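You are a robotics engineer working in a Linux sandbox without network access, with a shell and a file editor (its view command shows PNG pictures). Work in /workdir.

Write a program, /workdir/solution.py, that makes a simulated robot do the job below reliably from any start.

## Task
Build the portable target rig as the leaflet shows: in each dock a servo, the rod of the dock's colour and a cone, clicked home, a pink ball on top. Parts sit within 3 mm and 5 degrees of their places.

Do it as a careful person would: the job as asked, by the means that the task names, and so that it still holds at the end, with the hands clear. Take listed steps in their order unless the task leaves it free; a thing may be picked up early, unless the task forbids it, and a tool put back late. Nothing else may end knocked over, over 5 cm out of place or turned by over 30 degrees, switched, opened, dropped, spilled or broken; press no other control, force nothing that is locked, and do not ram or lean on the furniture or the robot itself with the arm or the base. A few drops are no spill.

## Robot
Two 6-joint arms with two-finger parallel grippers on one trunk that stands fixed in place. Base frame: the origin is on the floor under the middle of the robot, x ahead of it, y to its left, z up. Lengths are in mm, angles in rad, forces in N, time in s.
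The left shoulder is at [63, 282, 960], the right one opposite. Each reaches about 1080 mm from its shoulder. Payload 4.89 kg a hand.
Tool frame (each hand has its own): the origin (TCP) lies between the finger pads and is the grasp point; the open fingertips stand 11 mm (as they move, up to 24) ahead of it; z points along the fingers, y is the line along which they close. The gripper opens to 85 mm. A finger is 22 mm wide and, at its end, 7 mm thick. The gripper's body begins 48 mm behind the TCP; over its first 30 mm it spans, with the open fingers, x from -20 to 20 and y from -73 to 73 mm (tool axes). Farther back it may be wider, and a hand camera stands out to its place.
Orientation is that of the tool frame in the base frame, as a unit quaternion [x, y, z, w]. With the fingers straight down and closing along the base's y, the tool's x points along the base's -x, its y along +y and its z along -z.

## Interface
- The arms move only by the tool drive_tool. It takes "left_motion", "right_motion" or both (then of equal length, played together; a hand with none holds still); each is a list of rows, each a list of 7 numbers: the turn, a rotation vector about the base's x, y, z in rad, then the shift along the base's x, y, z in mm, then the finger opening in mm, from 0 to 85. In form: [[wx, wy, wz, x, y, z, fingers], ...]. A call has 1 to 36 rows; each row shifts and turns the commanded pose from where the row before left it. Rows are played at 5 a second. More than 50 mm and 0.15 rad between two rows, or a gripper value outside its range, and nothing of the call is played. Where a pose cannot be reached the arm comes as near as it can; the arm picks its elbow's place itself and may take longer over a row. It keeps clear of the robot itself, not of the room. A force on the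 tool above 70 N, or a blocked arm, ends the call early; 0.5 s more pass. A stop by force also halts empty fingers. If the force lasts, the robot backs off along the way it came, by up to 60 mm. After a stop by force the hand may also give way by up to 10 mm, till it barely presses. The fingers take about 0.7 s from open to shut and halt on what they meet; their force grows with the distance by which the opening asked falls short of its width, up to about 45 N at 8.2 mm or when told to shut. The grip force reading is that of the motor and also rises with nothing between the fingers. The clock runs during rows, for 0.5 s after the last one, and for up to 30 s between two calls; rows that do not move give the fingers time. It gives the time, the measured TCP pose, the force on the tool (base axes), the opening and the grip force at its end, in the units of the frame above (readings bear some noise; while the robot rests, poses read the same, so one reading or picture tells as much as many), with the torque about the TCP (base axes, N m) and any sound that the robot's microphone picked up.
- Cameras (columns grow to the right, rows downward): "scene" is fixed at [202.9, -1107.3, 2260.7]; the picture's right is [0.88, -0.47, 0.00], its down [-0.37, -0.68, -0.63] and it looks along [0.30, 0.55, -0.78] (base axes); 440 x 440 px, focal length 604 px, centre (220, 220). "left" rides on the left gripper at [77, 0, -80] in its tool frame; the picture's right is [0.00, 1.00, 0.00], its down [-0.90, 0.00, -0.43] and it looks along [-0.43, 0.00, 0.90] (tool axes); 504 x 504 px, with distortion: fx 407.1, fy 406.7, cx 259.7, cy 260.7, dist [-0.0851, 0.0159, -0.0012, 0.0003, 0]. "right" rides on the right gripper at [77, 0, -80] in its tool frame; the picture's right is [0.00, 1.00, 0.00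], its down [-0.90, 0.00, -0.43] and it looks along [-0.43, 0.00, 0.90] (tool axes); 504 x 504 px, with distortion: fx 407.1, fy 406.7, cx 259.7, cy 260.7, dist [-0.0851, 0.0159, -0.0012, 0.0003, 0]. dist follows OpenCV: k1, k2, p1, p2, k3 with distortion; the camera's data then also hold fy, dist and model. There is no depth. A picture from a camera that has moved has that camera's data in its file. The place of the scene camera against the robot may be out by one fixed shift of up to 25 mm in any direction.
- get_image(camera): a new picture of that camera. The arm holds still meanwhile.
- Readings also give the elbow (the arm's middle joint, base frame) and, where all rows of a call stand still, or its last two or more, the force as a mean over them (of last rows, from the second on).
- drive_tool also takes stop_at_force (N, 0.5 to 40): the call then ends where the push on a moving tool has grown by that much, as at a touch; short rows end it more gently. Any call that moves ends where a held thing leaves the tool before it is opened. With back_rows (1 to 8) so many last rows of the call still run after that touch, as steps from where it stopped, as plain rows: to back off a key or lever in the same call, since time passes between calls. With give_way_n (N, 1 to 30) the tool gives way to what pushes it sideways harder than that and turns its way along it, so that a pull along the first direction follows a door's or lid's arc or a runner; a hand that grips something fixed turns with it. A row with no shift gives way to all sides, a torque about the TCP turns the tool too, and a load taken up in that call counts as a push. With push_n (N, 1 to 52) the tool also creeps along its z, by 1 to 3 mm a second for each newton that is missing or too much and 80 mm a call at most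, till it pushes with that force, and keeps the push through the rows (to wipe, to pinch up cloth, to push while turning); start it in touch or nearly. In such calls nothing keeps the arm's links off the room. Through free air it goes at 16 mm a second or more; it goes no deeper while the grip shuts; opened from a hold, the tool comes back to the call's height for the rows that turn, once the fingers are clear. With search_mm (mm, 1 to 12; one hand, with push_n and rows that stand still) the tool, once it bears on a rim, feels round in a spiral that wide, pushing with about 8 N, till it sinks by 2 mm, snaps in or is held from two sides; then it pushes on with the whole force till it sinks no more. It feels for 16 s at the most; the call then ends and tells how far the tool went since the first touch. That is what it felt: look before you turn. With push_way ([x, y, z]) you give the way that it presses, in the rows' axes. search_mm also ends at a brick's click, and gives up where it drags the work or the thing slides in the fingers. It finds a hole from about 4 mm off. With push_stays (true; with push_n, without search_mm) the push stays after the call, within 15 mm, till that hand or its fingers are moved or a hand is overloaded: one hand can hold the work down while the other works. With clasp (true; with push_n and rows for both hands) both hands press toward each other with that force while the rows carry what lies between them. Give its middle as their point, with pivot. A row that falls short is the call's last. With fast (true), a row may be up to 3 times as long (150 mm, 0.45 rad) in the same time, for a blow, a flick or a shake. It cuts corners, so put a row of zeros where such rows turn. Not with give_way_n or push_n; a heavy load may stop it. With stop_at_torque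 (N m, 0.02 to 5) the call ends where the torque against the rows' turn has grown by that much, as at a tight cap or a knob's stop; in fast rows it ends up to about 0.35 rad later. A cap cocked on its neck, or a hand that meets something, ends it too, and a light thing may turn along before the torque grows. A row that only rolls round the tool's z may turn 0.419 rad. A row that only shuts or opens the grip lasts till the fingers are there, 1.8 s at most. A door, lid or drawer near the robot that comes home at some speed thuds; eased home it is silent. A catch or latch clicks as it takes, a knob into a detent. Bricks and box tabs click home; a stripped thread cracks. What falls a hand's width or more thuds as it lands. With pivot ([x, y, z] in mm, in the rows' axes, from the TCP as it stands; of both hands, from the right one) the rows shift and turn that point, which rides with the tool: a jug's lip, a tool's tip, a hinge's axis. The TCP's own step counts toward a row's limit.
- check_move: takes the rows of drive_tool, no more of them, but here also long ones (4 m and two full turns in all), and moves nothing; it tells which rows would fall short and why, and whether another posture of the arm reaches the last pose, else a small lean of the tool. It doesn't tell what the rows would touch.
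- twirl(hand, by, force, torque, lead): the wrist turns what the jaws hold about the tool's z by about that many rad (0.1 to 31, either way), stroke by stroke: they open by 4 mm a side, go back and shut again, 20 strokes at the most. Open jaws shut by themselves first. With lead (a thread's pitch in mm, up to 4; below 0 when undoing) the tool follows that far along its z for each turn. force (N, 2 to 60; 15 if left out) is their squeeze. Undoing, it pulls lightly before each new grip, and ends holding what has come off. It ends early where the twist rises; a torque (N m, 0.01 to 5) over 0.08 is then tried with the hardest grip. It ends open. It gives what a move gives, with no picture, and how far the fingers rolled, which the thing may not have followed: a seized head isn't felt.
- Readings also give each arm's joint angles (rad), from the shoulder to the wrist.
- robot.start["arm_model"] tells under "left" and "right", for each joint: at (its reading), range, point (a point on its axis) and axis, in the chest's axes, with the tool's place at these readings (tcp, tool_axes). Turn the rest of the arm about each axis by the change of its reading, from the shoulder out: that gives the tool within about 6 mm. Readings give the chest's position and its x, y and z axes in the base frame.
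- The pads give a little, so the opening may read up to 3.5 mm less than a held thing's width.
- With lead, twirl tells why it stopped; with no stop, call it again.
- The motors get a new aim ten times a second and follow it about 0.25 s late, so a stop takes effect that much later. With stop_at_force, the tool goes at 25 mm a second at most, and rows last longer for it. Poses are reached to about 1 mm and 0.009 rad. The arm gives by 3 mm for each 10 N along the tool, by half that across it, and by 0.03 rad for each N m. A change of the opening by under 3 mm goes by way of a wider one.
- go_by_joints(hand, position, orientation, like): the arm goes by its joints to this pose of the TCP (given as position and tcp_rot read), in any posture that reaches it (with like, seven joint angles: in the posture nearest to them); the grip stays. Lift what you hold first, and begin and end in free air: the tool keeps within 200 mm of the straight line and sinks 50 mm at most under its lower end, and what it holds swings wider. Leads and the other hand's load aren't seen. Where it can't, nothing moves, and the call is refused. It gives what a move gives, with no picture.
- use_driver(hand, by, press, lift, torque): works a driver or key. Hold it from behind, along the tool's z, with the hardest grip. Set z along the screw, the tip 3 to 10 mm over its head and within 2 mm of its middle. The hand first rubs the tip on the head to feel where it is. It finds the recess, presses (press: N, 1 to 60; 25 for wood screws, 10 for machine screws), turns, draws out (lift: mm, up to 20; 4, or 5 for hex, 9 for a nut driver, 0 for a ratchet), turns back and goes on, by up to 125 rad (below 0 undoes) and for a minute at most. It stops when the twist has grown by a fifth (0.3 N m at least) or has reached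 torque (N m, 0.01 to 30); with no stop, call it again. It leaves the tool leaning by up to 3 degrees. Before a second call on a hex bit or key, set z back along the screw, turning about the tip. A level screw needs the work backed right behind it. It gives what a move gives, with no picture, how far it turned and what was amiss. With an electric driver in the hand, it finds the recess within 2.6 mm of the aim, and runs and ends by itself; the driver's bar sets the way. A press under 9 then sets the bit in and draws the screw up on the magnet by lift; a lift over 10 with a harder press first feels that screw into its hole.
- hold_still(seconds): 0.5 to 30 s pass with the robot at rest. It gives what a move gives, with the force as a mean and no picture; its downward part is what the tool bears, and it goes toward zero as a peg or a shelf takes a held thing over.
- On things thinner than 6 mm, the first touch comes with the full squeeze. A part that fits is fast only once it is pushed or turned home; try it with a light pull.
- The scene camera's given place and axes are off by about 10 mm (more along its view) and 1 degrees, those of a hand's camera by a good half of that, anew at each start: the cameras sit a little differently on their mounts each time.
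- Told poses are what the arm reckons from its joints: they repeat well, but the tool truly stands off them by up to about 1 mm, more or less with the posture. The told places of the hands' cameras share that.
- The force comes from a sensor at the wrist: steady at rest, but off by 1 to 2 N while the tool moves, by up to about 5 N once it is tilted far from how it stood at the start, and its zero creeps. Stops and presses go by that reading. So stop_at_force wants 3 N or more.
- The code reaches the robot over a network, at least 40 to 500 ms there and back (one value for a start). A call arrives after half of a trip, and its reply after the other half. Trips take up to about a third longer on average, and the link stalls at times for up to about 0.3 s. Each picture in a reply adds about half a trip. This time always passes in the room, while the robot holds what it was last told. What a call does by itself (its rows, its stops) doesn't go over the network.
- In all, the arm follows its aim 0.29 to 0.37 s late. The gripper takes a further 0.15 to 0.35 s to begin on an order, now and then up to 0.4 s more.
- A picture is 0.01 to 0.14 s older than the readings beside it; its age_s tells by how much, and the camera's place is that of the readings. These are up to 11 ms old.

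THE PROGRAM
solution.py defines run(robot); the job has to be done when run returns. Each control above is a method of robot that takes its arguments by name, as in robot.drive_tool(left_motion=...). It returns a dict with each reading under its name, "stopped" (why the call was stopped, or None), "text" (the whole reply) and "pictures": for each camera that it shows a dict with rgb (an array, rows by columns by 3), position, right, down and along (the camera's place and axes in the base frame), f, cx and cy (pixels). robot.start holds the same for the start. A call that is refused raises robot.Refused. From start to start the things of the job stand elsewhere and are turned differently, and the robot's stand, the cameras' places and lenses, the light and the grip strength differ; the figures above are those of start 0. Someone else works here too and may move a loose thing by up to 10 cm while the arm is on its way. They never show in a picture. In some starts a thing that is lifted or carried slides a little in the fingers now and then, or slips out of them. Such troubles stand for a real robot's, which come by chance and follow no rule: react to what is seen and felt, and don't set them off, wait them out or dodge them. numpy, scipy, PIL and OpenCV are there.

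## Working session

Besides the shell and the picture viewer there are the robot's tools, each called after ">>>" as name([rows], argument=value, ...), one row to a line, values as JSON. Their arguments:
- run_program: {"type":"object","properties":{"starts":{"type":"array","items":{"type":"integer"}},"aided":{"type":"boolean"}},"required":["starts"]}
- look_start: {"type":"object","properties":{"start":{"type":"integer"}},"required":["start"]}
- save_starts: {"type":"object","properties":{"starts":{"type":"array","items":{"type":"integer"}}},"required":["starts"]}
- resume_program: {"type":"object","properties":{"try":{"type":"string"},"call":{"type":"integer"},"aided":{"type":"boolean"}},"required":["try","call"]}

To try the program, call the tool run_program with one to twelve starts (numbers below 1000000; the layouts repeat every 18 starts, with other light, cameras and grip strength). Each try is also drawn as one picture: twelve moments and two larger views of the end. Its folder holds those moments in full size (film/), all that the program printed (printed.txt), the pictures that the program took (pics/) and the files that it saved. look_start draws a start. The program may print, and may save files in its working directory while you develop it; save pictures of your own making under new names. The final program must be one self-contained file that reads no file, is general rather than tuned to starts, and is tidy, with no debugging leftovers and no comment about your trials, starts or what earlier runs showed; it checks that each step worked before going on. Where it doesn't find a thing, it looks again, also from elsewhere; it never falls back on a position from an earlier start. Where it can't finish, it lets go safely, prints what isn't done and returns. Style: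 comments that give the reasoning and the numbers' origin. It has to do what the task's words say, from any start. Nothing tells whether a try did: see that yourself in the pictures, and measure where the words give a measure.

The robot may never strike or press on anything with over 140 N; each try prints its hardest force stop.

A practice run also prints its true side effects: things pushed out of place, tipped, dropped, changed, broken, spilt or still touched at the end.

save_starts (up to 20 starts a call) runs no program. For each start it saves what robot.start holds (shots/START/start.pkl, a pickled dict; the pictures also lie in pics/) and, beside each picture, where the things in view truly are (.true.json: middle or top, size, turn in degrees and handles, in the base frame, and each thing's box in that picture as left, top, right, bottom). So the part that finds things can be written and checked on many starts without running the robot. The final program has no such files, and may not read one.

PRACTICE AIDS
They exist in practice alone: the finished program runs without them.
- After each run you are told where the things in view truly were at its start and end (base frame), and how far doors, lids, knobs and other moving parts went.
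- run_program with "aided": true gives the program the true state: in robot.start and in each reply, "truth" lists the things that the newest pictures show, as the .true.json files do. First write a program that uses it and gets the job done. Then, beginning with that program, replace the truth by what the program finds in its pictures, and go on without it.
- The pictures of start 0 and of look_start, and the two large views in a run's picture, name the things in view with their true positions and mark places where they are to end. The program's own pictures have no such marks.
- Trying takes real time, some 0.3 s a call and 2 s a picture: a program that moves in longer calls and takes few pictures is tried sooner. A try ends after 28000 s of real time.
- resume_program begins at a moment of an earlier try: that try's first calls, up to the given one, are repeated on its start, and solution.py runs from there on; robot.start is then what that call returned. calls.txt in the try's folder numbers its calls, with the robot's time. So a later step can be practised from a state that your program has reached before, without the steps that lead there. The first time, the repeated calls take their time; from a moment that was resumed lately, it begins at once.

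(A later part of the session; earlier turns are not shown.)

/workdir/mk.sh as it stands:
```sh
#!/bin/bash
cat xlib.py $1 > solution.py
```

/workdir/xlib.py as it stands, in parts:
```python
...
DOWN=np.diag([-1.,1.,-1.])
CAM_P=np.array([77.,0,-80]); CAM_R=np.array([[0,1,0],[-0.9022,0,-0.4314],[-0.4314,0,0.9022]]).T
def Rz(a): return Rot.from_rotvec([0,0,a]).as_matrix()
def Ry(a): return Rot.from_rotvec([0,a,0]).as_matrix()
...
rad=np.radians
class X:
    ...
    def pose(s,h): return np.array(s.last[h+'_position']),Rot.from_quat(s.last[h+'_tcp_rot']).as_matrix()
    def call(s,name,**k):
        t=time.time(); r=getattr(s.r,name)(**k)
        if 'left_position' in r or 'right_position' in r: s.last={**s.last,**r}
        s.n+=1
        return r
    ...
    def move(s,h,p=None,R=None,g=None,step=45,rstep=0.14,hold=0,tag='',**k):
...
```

View /workdir/v/a.png

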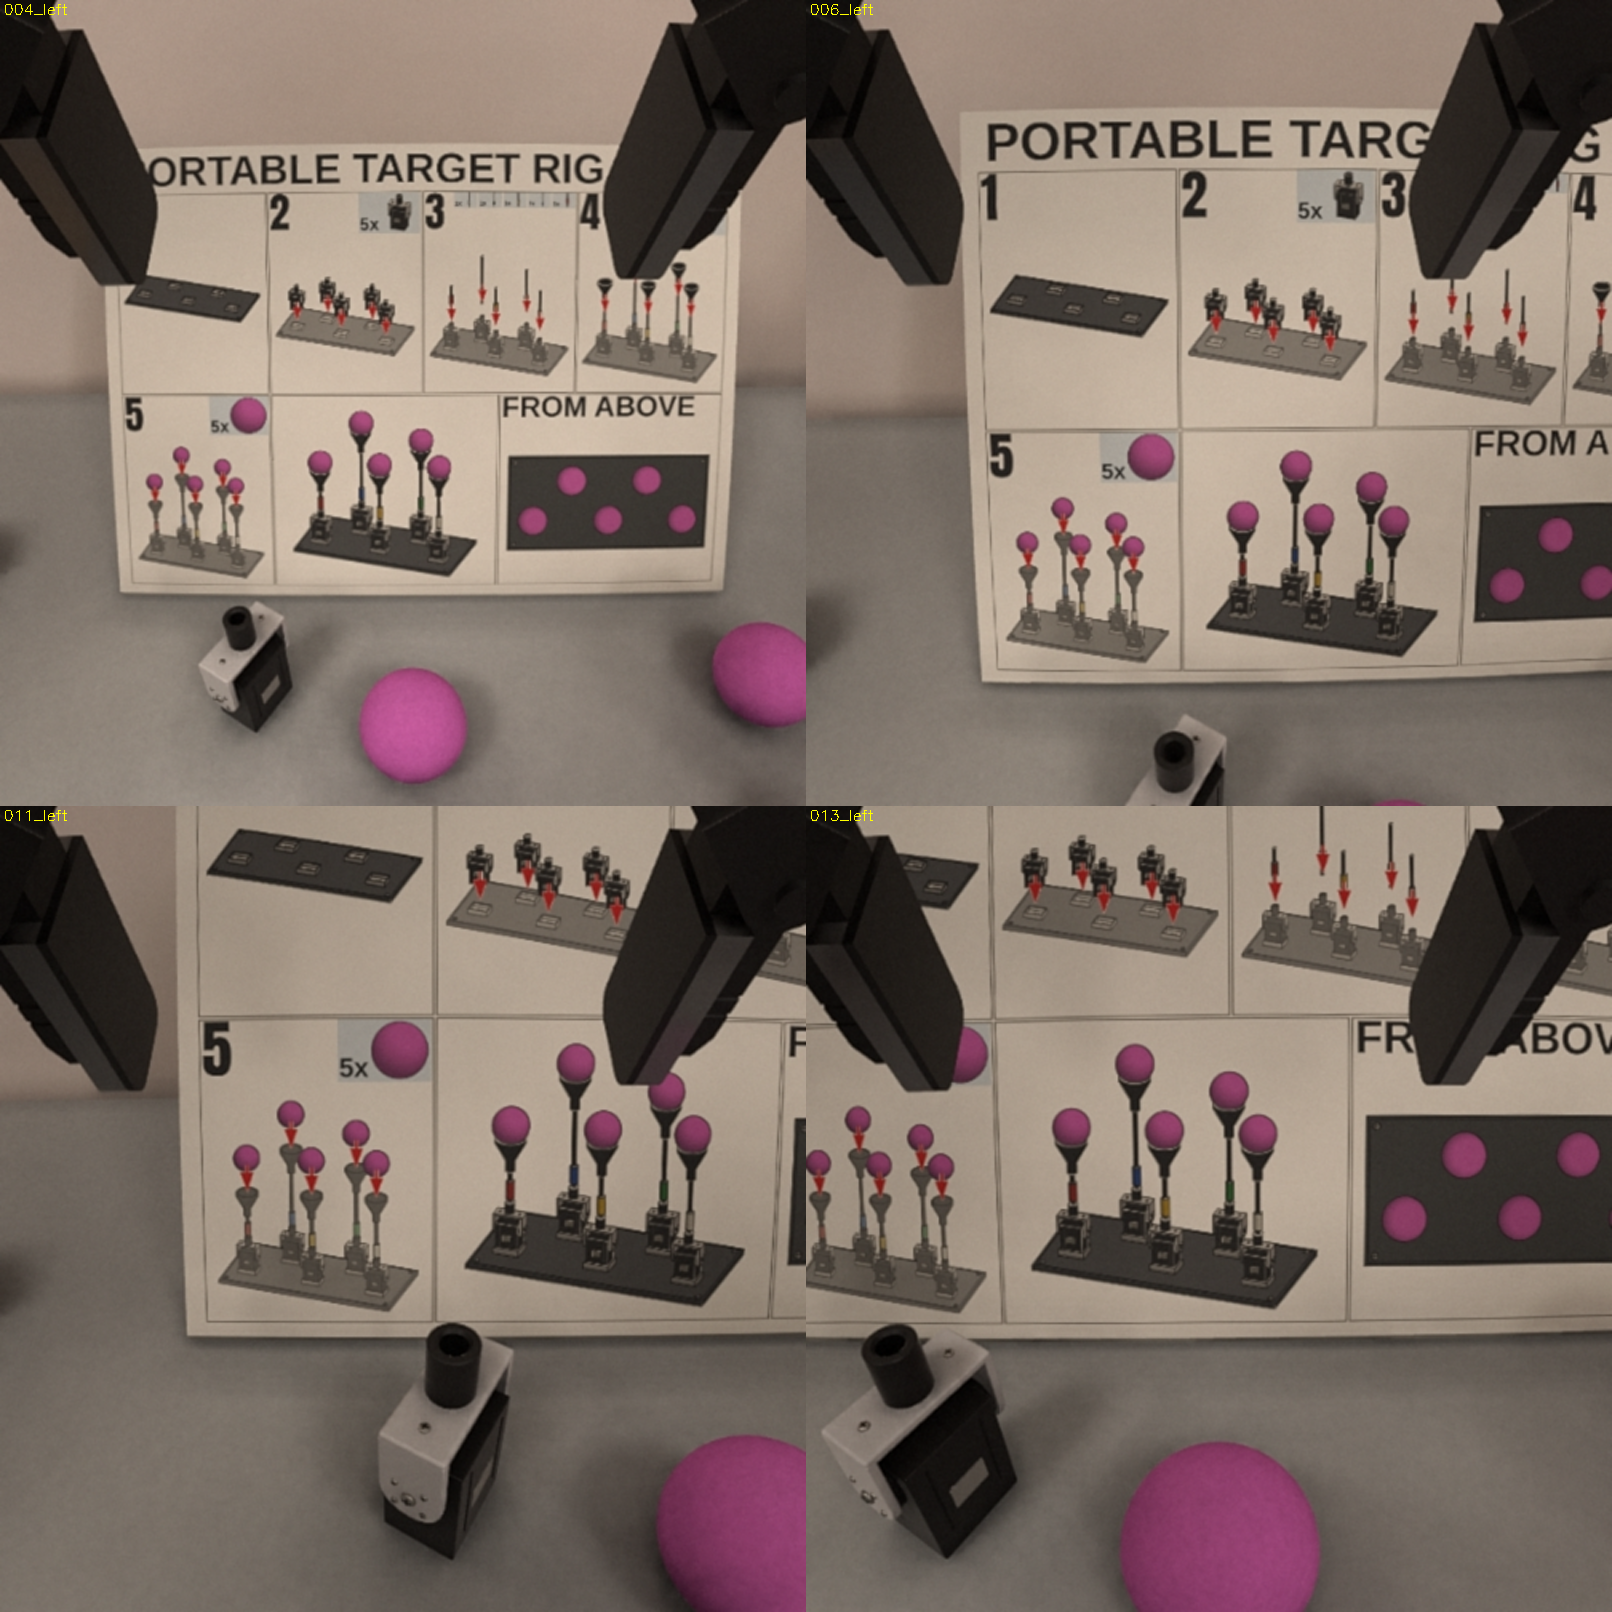

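View /workdir/v/b.png

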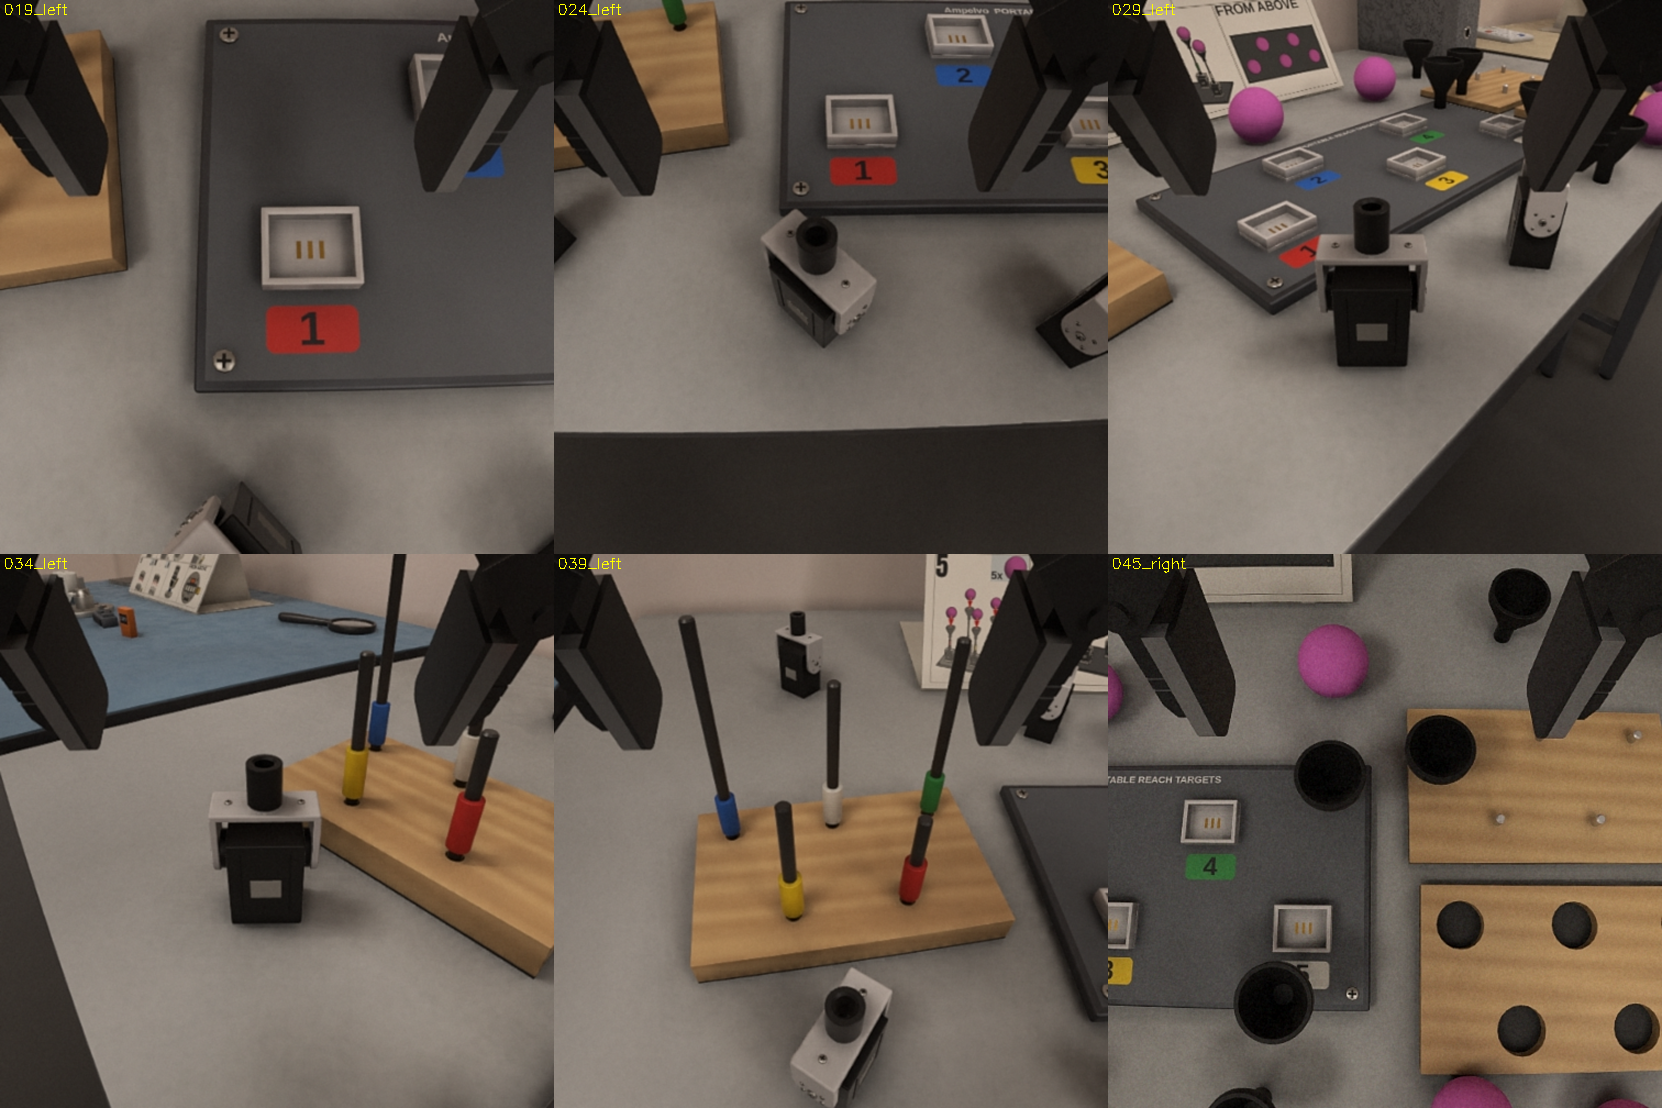

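```bash
cd /workdir && cat >> xlib.py <<'E'
def ik(h,p,R):
    s=1 if h=='left' else -1
    B=np.array([60,s*420,960.]); z=R[:,2]; W=np.array(p)-242*z; d=W-B
    psi=np.arctan2(d[1],d[0])+s*np.arcsin(134/np.hypot(d[0],d[1]))
    u=np.array([np.cos(psi),np.sin(psi),0]); n=np.array([-u[1],u[0],0])
    a=np.cross(z,n); a/=np.linalg.norm(a)
    w=W-100*a-B; L=np.hypot(w@u,w[2])
    j7=-s*np.arctan2(np.cross(-a,R[:,0])@z,-a@R[:,0])
    return L,j7,w[2]+960
def aim(target,dist,yaw,pitch,roll=0):
    R=Rz(rad(yaw))@Ry(-rad(pitch)+np.arcsin(.4314))@DOWN
    along=R@CAM_R[:,2]
    R=Rot.from_rotvec(along*rad(roll)).as_matrix()@R
    return np.array(target)-dist*along-R@CAM_P,R
def keep(x,h,tag,store,cam=None):
    r=x.call('get_image',camera=cam or h)
    store.append({'tag':tag,'hand':cam or h,'pic':r['pictures'][cam or h],'read':{k:v for k,v in x.last.items() if k not in('pictures','text','arm_model')},'keys':list(r.keys())})
E
cat > t.py <<'E'
from xlib import *
for s in range(18):
    st=pickle.load(open(f'shots/{s}/start.pkl','rb'))
    o=[]
    for h in('left','right'):
        p=np.array(st[h+'_position']);R=Rot.from_quat(st[h+'_tcp_rot']).as_matrix();c=st['pictures'][h]
        o.append((np.round(R.T@(c['position']-p),1),np.round(R.T@c['along'],3),c['cx'],c['cy'],np.round(ik(h,p,R)[1]-st[h+'_joint angles'][6],3)))
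    print(s,*o[0],'|',*o[1])
E
python3 t.py
```

```text
0 [ 76.3  -0.1 -79.9] [-0.431  0.001  0.902] 259.7 260.7 0.0 | [ 76.7   0.4 -79.7] [-0.431  0.001  0.902] 259.7 260.7 -0.0
1 [ 77.1  -0.4 -79.8] [-0.43  -0.     0.903] 259.7 260.7 -0.001 | [ 76.2   0.1 -79.9] [-0.431 -0.001  0.902] 259.7 260.7 -0.001
2 [ 76.4   0.  -79.4] [-0.43  -0.     0.903] 259.7 260.7 -0.0 | [ 77.    0.3 -79.7] [-0.431  0.001  0.902] 259.7 260.7 0.001
3 [ 77.3  -0.5 -79.9] [-0.43   0.     0.903] 259.7 260.7 -0.001 | [ 76.1  -0.3 -78.7] [-0.43  -0.001  0.903] 259.7 260.7 -0.0
4 [ 76.7  -0.1 -79.6] [-0.431 -0.001  0.902] 259.7 260.7 -0.0 | [ 76.6   0.6 -79.8] [-0.43  -0.001  0.903] 259.7 260.7 -0.001
5 [ 77.1   0.2 -79.9] [-0.43   0.     0.903] 259.7 260.7 -0.001 | [ 77.5  -0.3 -79.9] [-0.43   0.001  0.903] 259.7 260.7 0.001
6 [ 76.9  -0.3 -79.7] [-0.43  -0.     0.903] 259.7 260.7 0.0 | [ 78.1   0.1 -79.2] [-0.43   0.     0.903] 259.7 260.7 -0.001
7 [ 77.8  -0.1 -79.4] [-0.433 -0.     0.902] 259.7 260.7 0.0 | [ 76.5  -0.7 -79.8] [-0.432  0.001  0.902] 259.7 260.7 0.0
8 [ 77.   -0.3 -79.6] [-0.431 -0.001  0.902] 259.7 260.7 -0.0 | [ 76.8   0.  -80.1] [-0.43  -0.     0.903] 259.7 260.7 0.002
9 [ 76.8  -0.4 -79.8] [-0.429 -0.002  0.903] 259.7 260.7 0.0 | [ 76.8  -0.2 -80. ] [-0.43  -0.001  0.903] 259.7 260.7 -0.001
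10 [ 76.8  -0.3 -80.1] [-0.431  0.001  0.902] 259.7 260.7 0.0 | [ 76.4   0.1 -79.9] [-0.431  0.001  0.902] 259.7 260.7 0.0
11 [ 77.2   0.4 -79.7] [-0.431 -0.001  0.902] 259.7 260.7 0.001 | [ 77.   -0.7 -79.8] [-0.431 -0.001  0.902] 259.7 260.7 0.001
12 [ 76.3   0.6 -79.8] [-0.43  -0.001  0.903] 259.7 260.7 0.0 | [ 77.3   0.3 -80. ] [-0.432  0.001  0.902] 259.7 260.7 0.001
13 [ 76.9   0.5 -79.7] [-0.43  -0.002  0.903] 259.7 260.7 0.001 | [ 77.4  -0.2 -79.9] [-0.43  -0.001  0.903] 259.7 260.7 -0.0
14 [ 76.7  -0.1 -79.7] [-0.432  0.002  0.902] 259.7 260.7 0.0 | [ 77.    0.3 -79.7] [-0.432  0.002  0.902] 259.7 260.7 0.001
15 [ 77.1   0.4 -79.7] [-0.43  -0.     0.903] 259.7 260.7 -0.0 | [ 77.3   0.1 -80. ] [-0.429 -0.001  0.903] 259.7 260.7 -0.0
16 [ 77.    0.3 -79.8] [-0.43  -0.     0.903] 259.7 260.7 0.0 | [ 77.1  -0.5 -80. ] [-0.43   0.001  0.903] 259.7 260.7 0.001
17 [ 77.2   0.6 -79.7] [-0.43  -0.001  0.903] 259.7 260.7 0.001 | [ 77.3   0.2 -79.9] [-0.429 -0.     0.903] 259.7 260.7 -0.001
```

```bash
cd /workdir && cat > e2.py <<'E'
def goto(x,h,p,R,zs=1010):
    p0,R0=x.pose(h)
    if p0[2]<zs-5: x.move(h,[p0[0]-15,p0[1],zs])
    if p[2]<zs-5:
        x.move(h,[p[0]-15,p[1],zs],R)
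    x.move(h,p,R,hold=1)
def run(robot):
    x=X(robot); S=[]
    PARK={'left':[480,420,1080],'right':[480,-420,1080]}
    for h,o,s in(('left','right',1),('right','left',-1)):
        x.move(o,PARK[o],DOWN)
        c=[810,40*s,750]
        for tgt,dist,yaw,pitch,roll in ((c,380,0,25,0),(c,300,-50*s,35,0),(c,300,40*s,45,0),(c,300,-100*s,35,0),(c,330,0,35,150*s),(c,300,0,35,-80*s),(c,300,-20*s,25,80*s),
                ([780,130*s,750],270,0,12,0),([780,0,750],260,-20*s,40,0)):
            p,R=aim(tgt,dist,yaw,pitch,roll)
            if ik(h,p,R)[0]>808: print('skip',tgt,dist,yaw,pitch,roll,ik(h,p,R)); continue
            if abs(roll)>100 or abs(yaw)>90 or roll*s<0: 
                x.move(h,[650,200*s,1060],DOWN)
            goto(x,h,p,R); keep(x,h,'plate',S)
        x.move(h,[650,200*s,1060],DOWN)
    # fingers against the table
    x.move('right',PARK['right'],DOWN)
    p,R=aim([800,520,740],260,20,35)
    goto(x,'left',p,R)
    for g in (85,60,40,20,0):
        x.move('left',g=g,hold=4); keep(x,'left','fing',S)
    # the left gripper seen by the right camera
    x.move('left',[650,300,1060],DOWN,g=85)
    x.move('left',[700,120,980],DOWN,g=85)
    p,R=aim([700,120,1040],380,80,80)
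    x.move('right',p,R)
    keep(x,'right','grip',S)
    x.move('left',R=Rz(rad(-90))@DOWN); keep(x,'right','grip',S)
    x.move('left',g=25,hold=4); keep(x,'right','grip',S)
    x.move('left',R=DOWN); x.move('left',R=Rz(rad(90))@DOWN,g=55); keep(x,'right','grip',S)
    x.move('left',R=Rz(rad(45))@DOWN,g=85); keep(x,'right','grip',S)
    pickle.dump(S,open('views.pkl','wb'))
E
./mk.sh e2.py
```

```text
(no output)
```

>>> run_program(starts=[0])

```text
start 0: the program ran to its end; ended at 164 s after 96 calls; force stops 0; side effects: none; picture: runs/004_start0/film.png
truly, at the start (base frame, mm): target ball middle [1002.0, -189.0, 769.0], turned -57.0 degrees; target ball middle [979.0, 19.0, 769.0], turned 96.0 degrees; target ball middle [717.0, -556.0, 769.0], turned -177.0 degrees; target ball middle [661.0, -289.0, 769.0], turned -20.0 degrees; target ball middle [642.0, -398.0, 769.0], turned -156.0 degrees; target servo middle [1092.0, 350.0, 782.0], turned -132.0 degrees; red grip rod middle [801.0, 276.0, 787.0], turned -82.0 degrees; ball cone middle [893.0, -193.0, 779.0], turned -9.0 degrees; target servo middle [657.0, 21.0, 782.0], turned -57.0 degrees; blue grip rod middle [855.0, 390.0, 827.0], turned -82.0 degrees; ball cone middle [912.0, -268.0, 779.0], turned 81.0 degrees; target servo middle [673.0, 158.0, 782.0], turned -136.0 degrees; yellow grip rod middle [791.0, 345.0, 797.0], turned -82.0 degrees; ball cone middle [1049.0, -338.0, 769.0], turned 43.0 degrees; target servo middle [712.0, 320.0, 782.0], turned 147.0 degrees; green grip rod middle [875.0, 252.0, 817.0], turned -82.0 degrees
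truly, at the end (base frame, mm): target ball middle [1002.0, -189.0, 769.0], turned -57.0 degrees; target ball middle [979.0, 19.0, 769.0], turned 96.0 degrees; target ball middle [717.0, -556.0, 769.0], turned -177.0 degrees; target ball middle [661.0, -289.0, 769.0], turned -20.0 degrees; target ball middle [642.0, -398.0, 769.0], turned -156.0 degrees; target servo middle [1092.0, 350.0, 782.0], turned -132.0 degrees; red grip rod middle [801.0, 276.0, 787.0], turned -82.0 degrees; ball cone middle [893.0, -193.0, 779.0], turned -9.0 degrees; target servo middle [657.0, 21.0, 782.0], turned -57.0 degrees; blue grip rod middle [855.0, 390.0, 827.0], turned -82.0 degrees; ball cone middle [912.0, -268.0, 779.0], turned 81.0 degrees; target servo middle [673.0, 158.0, 782.0], turned -136.0 degrees; yellow grip rod middle [791.0, 345.0, 797.0], turned -82.0 degrees; ball cone middle [1049.0, -338.0, 769.0], turned 43.0 degrees; target servo middle [712.0, 320.0, 782.0], turned 147.0 degrees; green grip rod middle [875.0, 252.0, 817.0], turned -82.0 degrees
1] gap 85.1 0.0 stop None {"left joints allow a turn about the tool's z of": [2.967, -2.967]}
73  left t 131.0 [743.8, 500.3, 886.7] F [-0.1, -0.1, -0.4] T [0.0, -0.01, 0.0] gap 85.1 0.0 stop None {"left joints allow a turn about the tool's z of": [2.967, -2.967]}
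74  left t 132.8 [743.9, 500.3, 886.6] F [0.1, -0.3, 0.1] T [0.03, 0.02, -0.01] gap 85.1 0.0 stop None {"left joints allow a turn about the tool's z of": [2.967, -2.967]}
76  left t 135.2 [743.9, 500.3, 886.6] F [0.3, 0.1, 0.2] T [-0.03, 0.05, -0.01] gap 60.3 0.0 stop None {"left joints allow a turn about the tool's z of": [2.967, -2.967]}
78  left t 137.5 [743.9, 500.3, 886.7] F [0.3, 0.2, -0.1] T [-0.05, 0.03, 0.0] gap 40.3 0.1 stop None {"left joints allow a turn about the tool's z of": [2.967, -2.967]}
80  left t 139.9 [743.9, 500.3, 886.7] F [0.1, 0.2, 0.3] T [-0.04, 0.03, -0.01] gap 20.4 0.0 stop None {"left joints allow a turn about the tool's z of": [2.967, -2.967]}
82  left t 142.2 [743.9, 500.3, 886.7] F [0.3, 0.2, 0.2] T [-0.05, 0.06, -0.01] gap 0.0 32.9 stop None {"left joints allow a turn about the tool's z of": [2.967, -2.967]}
84  left t 144.6 [649.8, 299.8, 1059.8] F [0.3, -0.2, 0.3] T [0.01, 0.05, -0.01] gap 85.1 0.0 stop None {"left joints allow a turn about the tool's z of": [2.967, -2.967]}
85  left t 146.4 [700.1, 119.5, 980.1] F [0.5, 0.2, -0.3] T [-0.05, 0.07, -0.01] gap 85.1 0.1 stop None {"left joints allow a turn about the tool's z of": [3.316, -2.793]}
86  right t 149.6 [653.9, -140.0, 1122.5] F [-2.6, 2.6, 2.0] T [-0.42, -0.13, -0.38] gap 85.1 0.1 stop None {"right joints allow a turn about the tool's z of": [4.363, -1.571]}
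88  left t 152.9 [700.1, 119.4, 980.1] F [0.3, 0.7, -0.6] T [-0.11, 0.05, -0.01] gap 85.1 0.0 stop None {"left joints allow a turn about the tool's z of": [1.745, -4.363]}
90  left t 155.4 [700.2, 119.5, 980.1] F [-0.1, 0.6, 0.3] T [-0.09, -0.02, -0.01] gap 24.8 0.0 stop None {"left joints allow a turn about the tool's z of": [1.745, -4.363]}
92  left t 158.8 [700.1, 119.5, 980.0] F [0.2, 0.6, -0.2] T [-0.1, 0.03, 0.01] gap 24.8 0.1 stop None {"left joints allow a turn about the tool's z of": [3.316, -2.793]}
93  left t 162.0 [700.3, 119.5, 980.1] F [-0.2, 0.5, 0.0] T [-0.09, -0.05, -0.01] gap 54.8 0.1 stop None {"left joints allow a turn about the tool's z of": [4.887, -1.222]}
95  left t 164.2 [700.3, 119.4, 980.0] F [-0.3, 0.3, 0.4] T [-0.05, -0.05, -0.01] gap 84.7 0.1 stop None {"left joints allow a turn about the tool's z of": [4.014, -1.92]}
```

```bash
cd /workdir; grep -E "skip|reach|stop [^N]" runs/004_start0/printed.txt | cut -c1-250; cat > vm.py <<'E'
import sys, cv2, numpy as np, pickle
def mont(ims,out,cols,sc=1,labels=None,rot=True):
    o=[]
    for i,im in enumerate(ims):
        im=im[::-1,::-1] if rot else im
        im=cv2.resize(im,None,fx=sc,fy=sc,interpolation=cv2.INTER_CUBIC if sc>1 else cv2.INTER_AREA).copy()
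        cv2.putText(im,str(labels[i] if labels is not None else i),(3,16),0,0.55,(255,255,0),1); o.append(im)
    while len(o)%cols:o.append(o[0]*0)
    cv2.imwrite(out,np.vstack([np.hstack(o[i:i+cols]) for i in range(0,len(o),cols)])[:,:,::-1])
E
python3 - <<'E'
from vm import *
from xlib import *
S=pickle.load(open('runs/004_start0/views.pkl','rb'))
print(S[0]['keys'])
for i,s in enumerate(S):
    h=s['hand'];r=s['read'];c=s['pic']
    p=np.array(r[h+'_position']);R=Rot.from_quat(r[h+'_tcp_rot']).as_matrix()
    Rc=np.array([c['right'],c['down'],c['along']]).T
    print(i,s['tag'],h,np.round(R.T@(c['position']-p),2),np.round(Rot.from_matrix(CAM_R.T@R.T@Rc).as_rotvec()*1000,1),c['age_s'])
P=[i for i,s in enumerate(S) if s['tag']=='plate']
mont([S[i]['pic']['rgb'] for i in P],'v/a.png',5,0.62,P)
P=[i for i,s in enumerate(S) if s['tag']!='plate']
mont([(255*(S[i]['pic']['rgb']/255.)**0.6).astype(np.uint8) for i in P if i not in(P[1],)],'v/b.png',3,1,[i for i in P if i!=P[1]])
E
```

```text
['stopped', 'text', 'taken', 'pictures']
0 plate left [ 7.628e+01 -1.000e-02 -7.974e+01] [0.9 0.2 0.9] 0.042
1 plate left [ 76.89   0.09 -79.57] [0.9 1.9 1. ] 0.03
2 plate left [ 76.59  -0.47 -79.44] [-0.7  0.8 -0.9] 0.032
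3 plate left [ 77.05   0.76 -79.61] [1.5 0.6 0.3] 0.024
4 plate left [ 77.04  -0.15 -79.09] [ 1.3 -0.8 -0.5] 0.04
5 plate left [ 76.69  -0.27 -79.95] [ 1.2 -1.6  0.8] 0.041
6 plate left [ 76.77   0.32 -79.37] [2.7 0.7 1.2] 0.052
7 plate left [ 76.28   0.18 -79.55] [-0.1  0.5 -1. ] 0.041
8 plate left [ 76.51   0.15 -79.31] [0.2 1.4 1.2] 0.047
9 plate right [ 76.9    0.34 -80.04] [2.7 1.8 0.9] 0.028
10 plate right [ 76.18   0.23 -79.88] [ 0.5 -0.  -1.2] 0.05
11 plate right [ 77.04   0.63 -79.92] [2.  0.6 0.2] 0.052
12 plate right [ 7.655e+01  5.000e-02 -7.967e+01] [-0.1 -0.4  1.1] 0.044
13 plate right [ 76.67  -0.63 -79.83] [ 0.3 -0.5  1.4] 0.037
14 plate right [ 77.29   0.24 -79.66] [ 1.4  0.1 -0.2] 0.028
15 plate right [ 7.632e+01  6.000e-02 -8.002e+01] [ 1.  -1.1 -0.9] 0.025
16 plate right [ 76.69   0.84 -79.63] [ 0.2  1.3 -1.2] 0.038
17 plate right [ 76.54   0.41 -79.86] [-0.4  0.2 -1.5] 0.044
18 fing left [ 76.52  -0.61 -79.68] [0.2 1.4 0.5] 0.022
19 fing left [ 76.52  -0.61 -79.68] [0.2 1.3 0.5] 0.048
20 fing left [ 76.57  -0.71 -79.59] [0.1 1.3 0.5] 0.041
21 fing left [ 76.48  -0.74 -79.57] [0.1 1.3 0.5] 0.033
22 fing left [ 76.45  -0.65 -79.56] [0.1 1.3 0.5] 0.026
23 grip right [ 76.59  -0.18 -79.36] [-1.   1.2 -0.8] 0.052
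24 grip right [ 76.57  -0.13 -79.42] [-0.6  0.8  0.4] 0.026
25 grip right [ 76.57  -0.13 -79.42] [-0.6  0.8  0.5] 0.043
26 grip right [ 76.57  -0.13 -79.42] [-0.6  0.8  0.5] 0.043
27 grip right [ 76.57  -0.13 -79.42] [-0.6  0.8  0.5] 0.022
```

View /workdir/v/a.png

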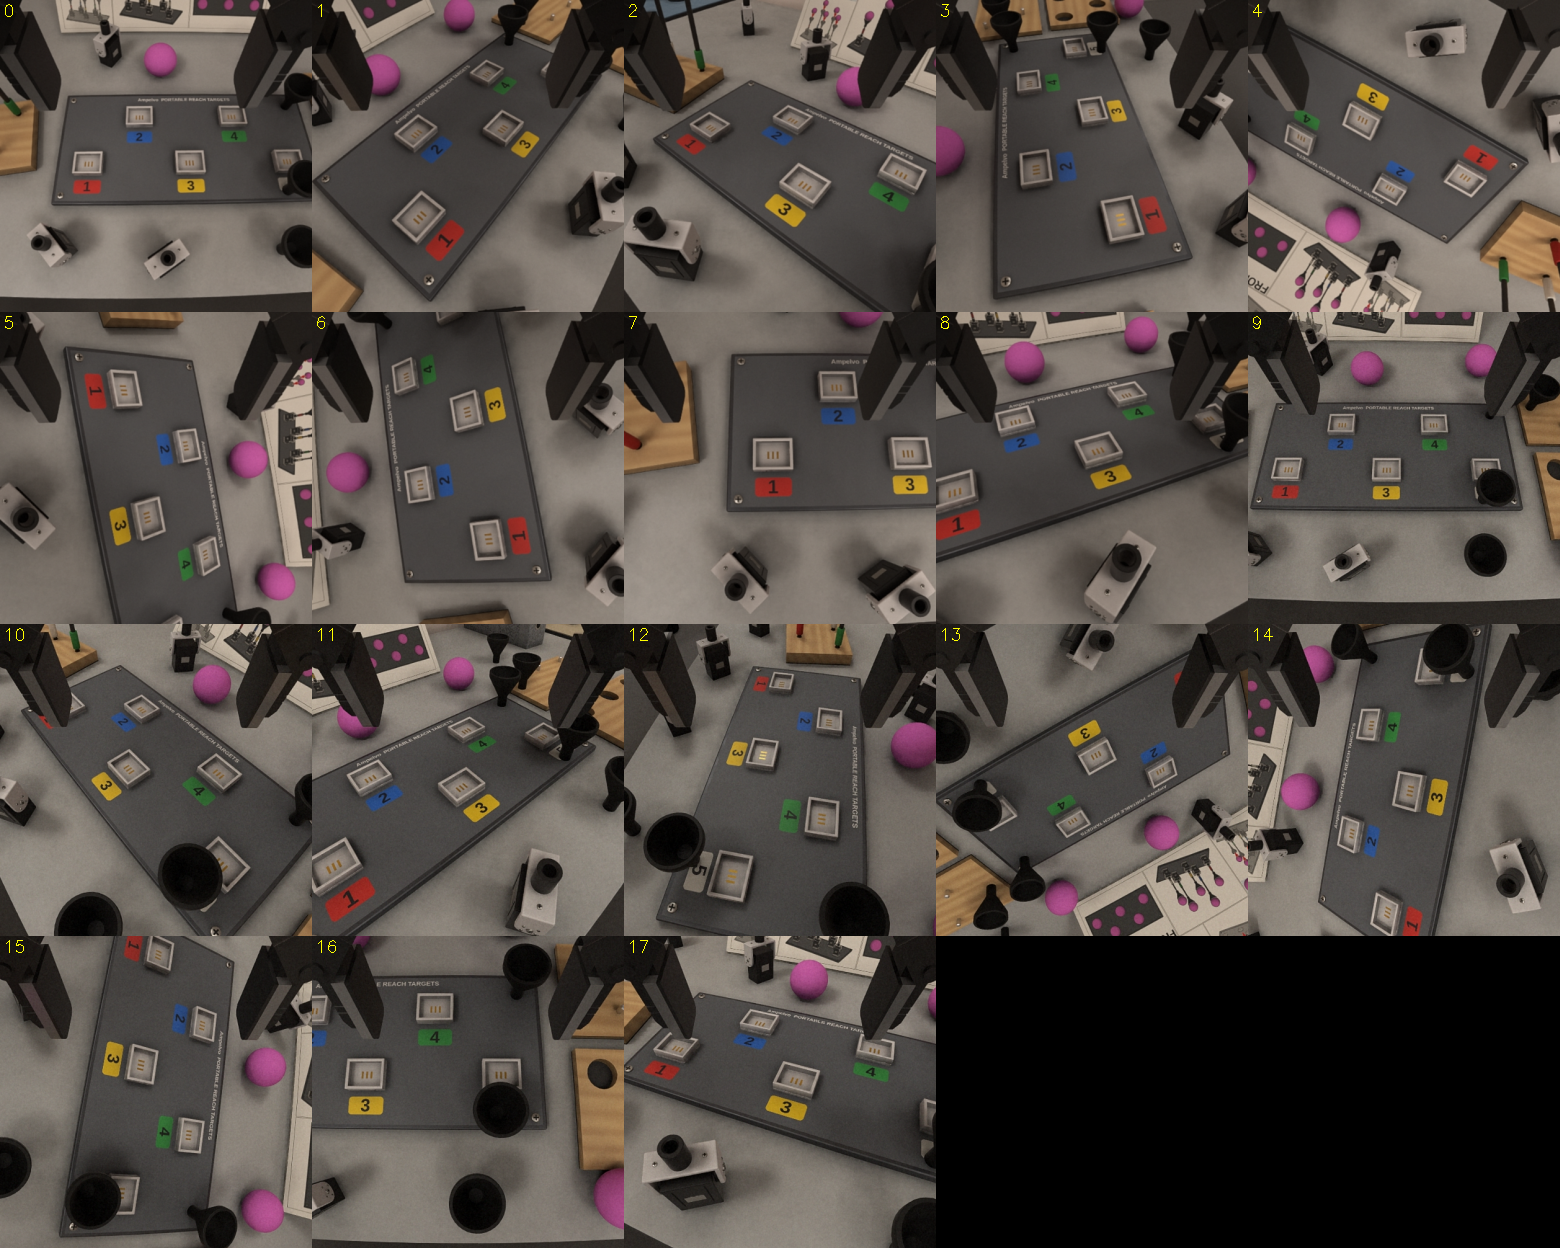

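View /workdir/v/b.png

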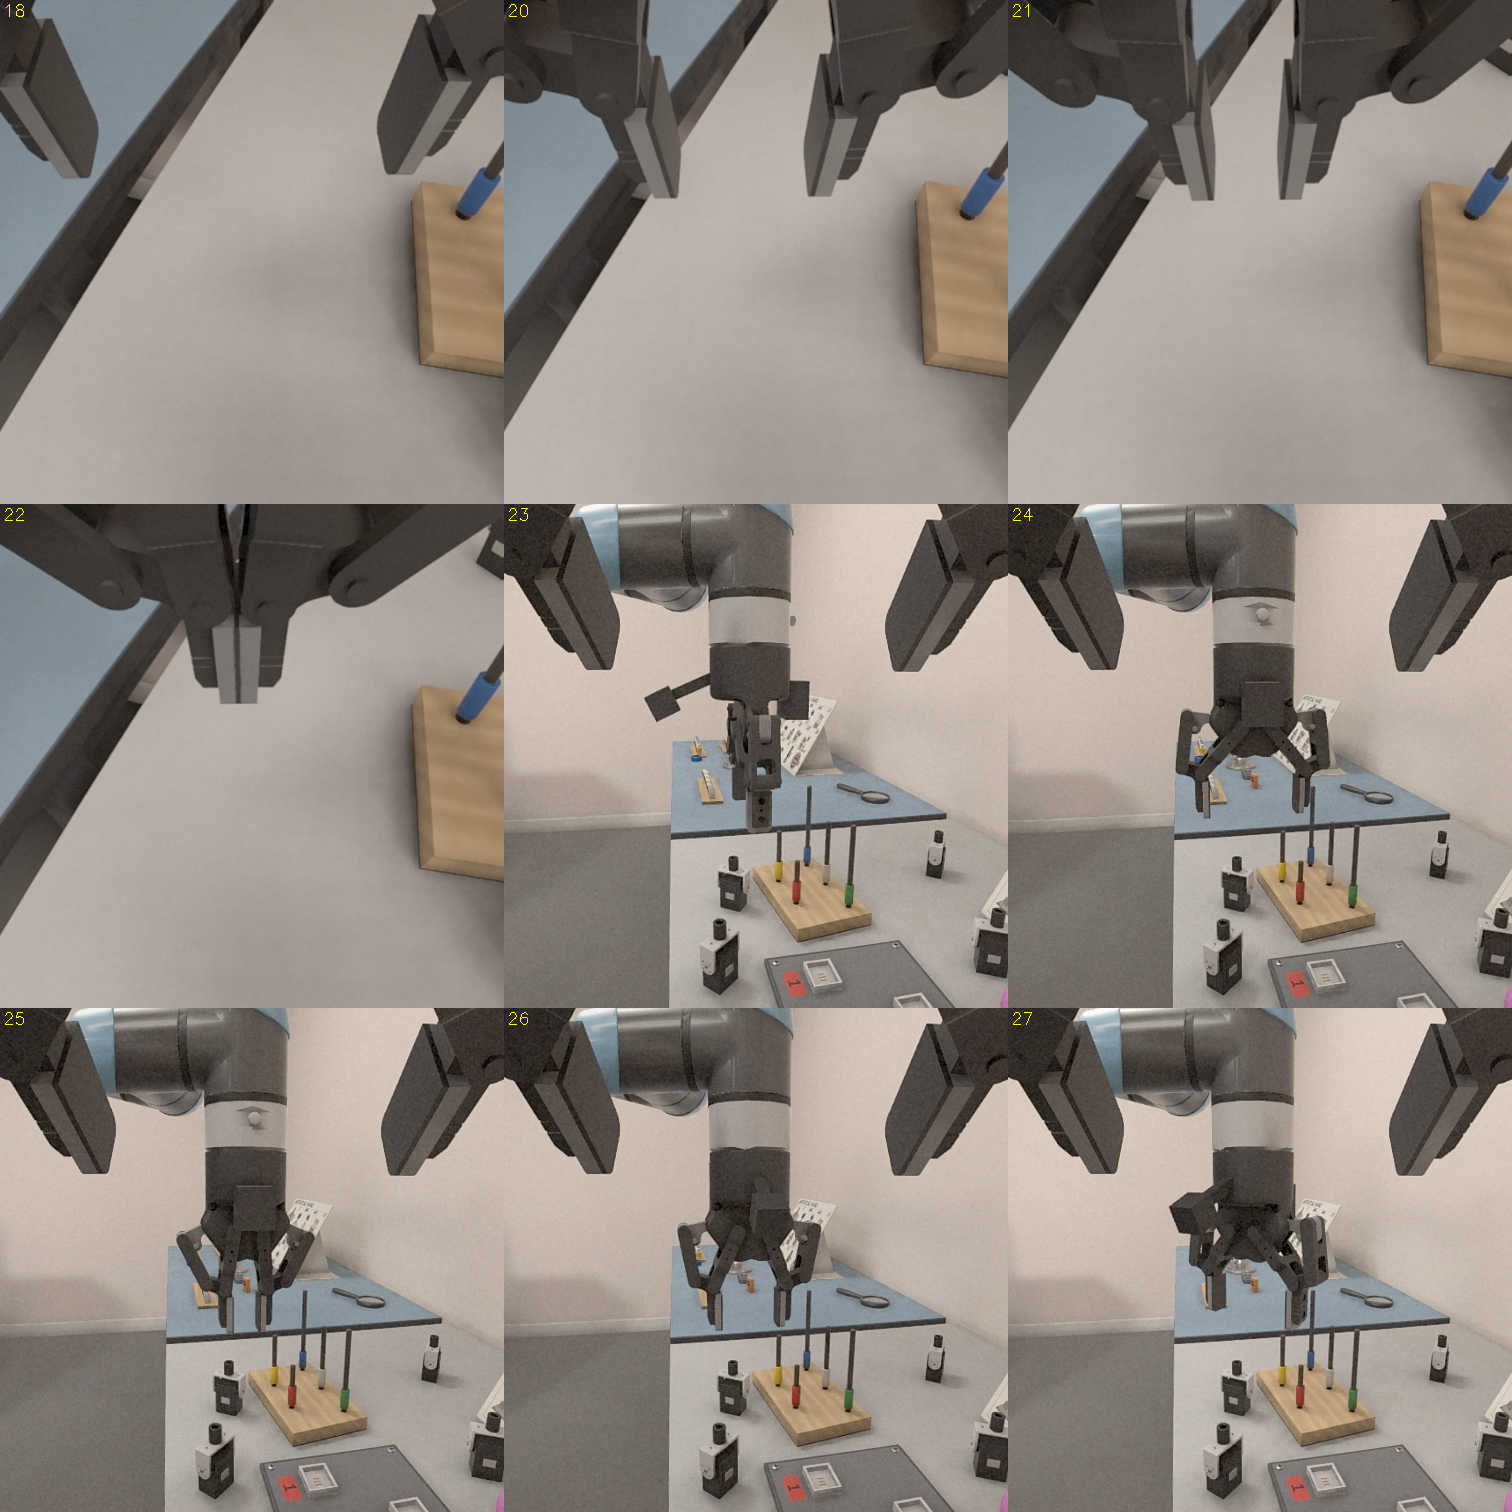

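```bash
cd /workdir && cat > t.py <<'E'
from vm import *
from xlib import *
S=pickle.load(open('runs/004_start0/views.pkl','rb'))
def proj(c,P):
    Rc=np.array([c['right'],c['down'],c['along']]).T
    q=(P-c['position'])@Rc; x=q[...,0]/q[...,2]; y=q[...,1]/q[...,2]
    k1,k2,p1,p2,k3=c['dist']; r2=x*x+y*y; d=1+k1*r2+k2*r2*r2
    return (c['f']*(x*d+2*p1*x*y+p2*(r2+2*x*x))+c['cx']).astype(np.float32),(c['fy']*(y*d+p1*(r2+2*y*y)+2*p2*x*y)+c['cy']).astype(np.float32)
sc=3.6
Y,Xx=np.meshgrid(220-np.arange(int(440*sc))/sc,920-np.arange(int(220*sc))/sc)
o=[]
for i in (9,7):
    u,v=proj(S[i]['pic'],np.stack([Xx,Y,0*Y+750],-1))
    im=cv2.remap(S[i]['pic']['rgb'],u,v,cv2.INTER_CUBIC); im=(255*(im/255.)**0.7).astype(np.uint8)
    for y in range(-200,201,50):
        cv2.line(im,(int((220-y)*sc),0),(int((220-y)*sc),15),(255,255,0)); cv2.putText(im,str(y),(int((220-y)*sc),28),0,0.5,(255,255,0))
    for x in range(720,921,20):
        cv2.line(im,(0,int((920-x)*sc)),(15,int((920-x)*sc)),(255,255,0)); cv2.putText(im,str(x),(17,int((920-x)*sc)),0,0.5,(255,255,0))
    o.append(im)
cv2.imwrite('v/a.png',np.vstack(o)[:,:,::-1])
def crop(f,x,y,w,h,k):
    im=cv2.imread(f)[::-1,::-1][y:y+h,x:x+w]; im=(255*(im/255.)**0.55).astype(np.uint8); return cv2.resize(im,None,fx=k,fy=k,interpolation=cv2.INTER_CUBIC)
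P='runs/003_start0/pics/'
cv2.imwrite('v/b.png',np.vstack([np.hstack([crop(P+'029_left.png',160,170,170,170,3),crop(P+'011_left.png',200,310,170,170,3),crop(P+'019_left.png',200,150,170,170,3)]),np.hstack([crop(P+'050_right.png',165,130,170,170,3),crop(P+'034_left.png',290,130,170,170,3),crop(P+'013_left.png',0,310,170,170,3)])]))
E
python3 t.py
```

```text
(no output)
```

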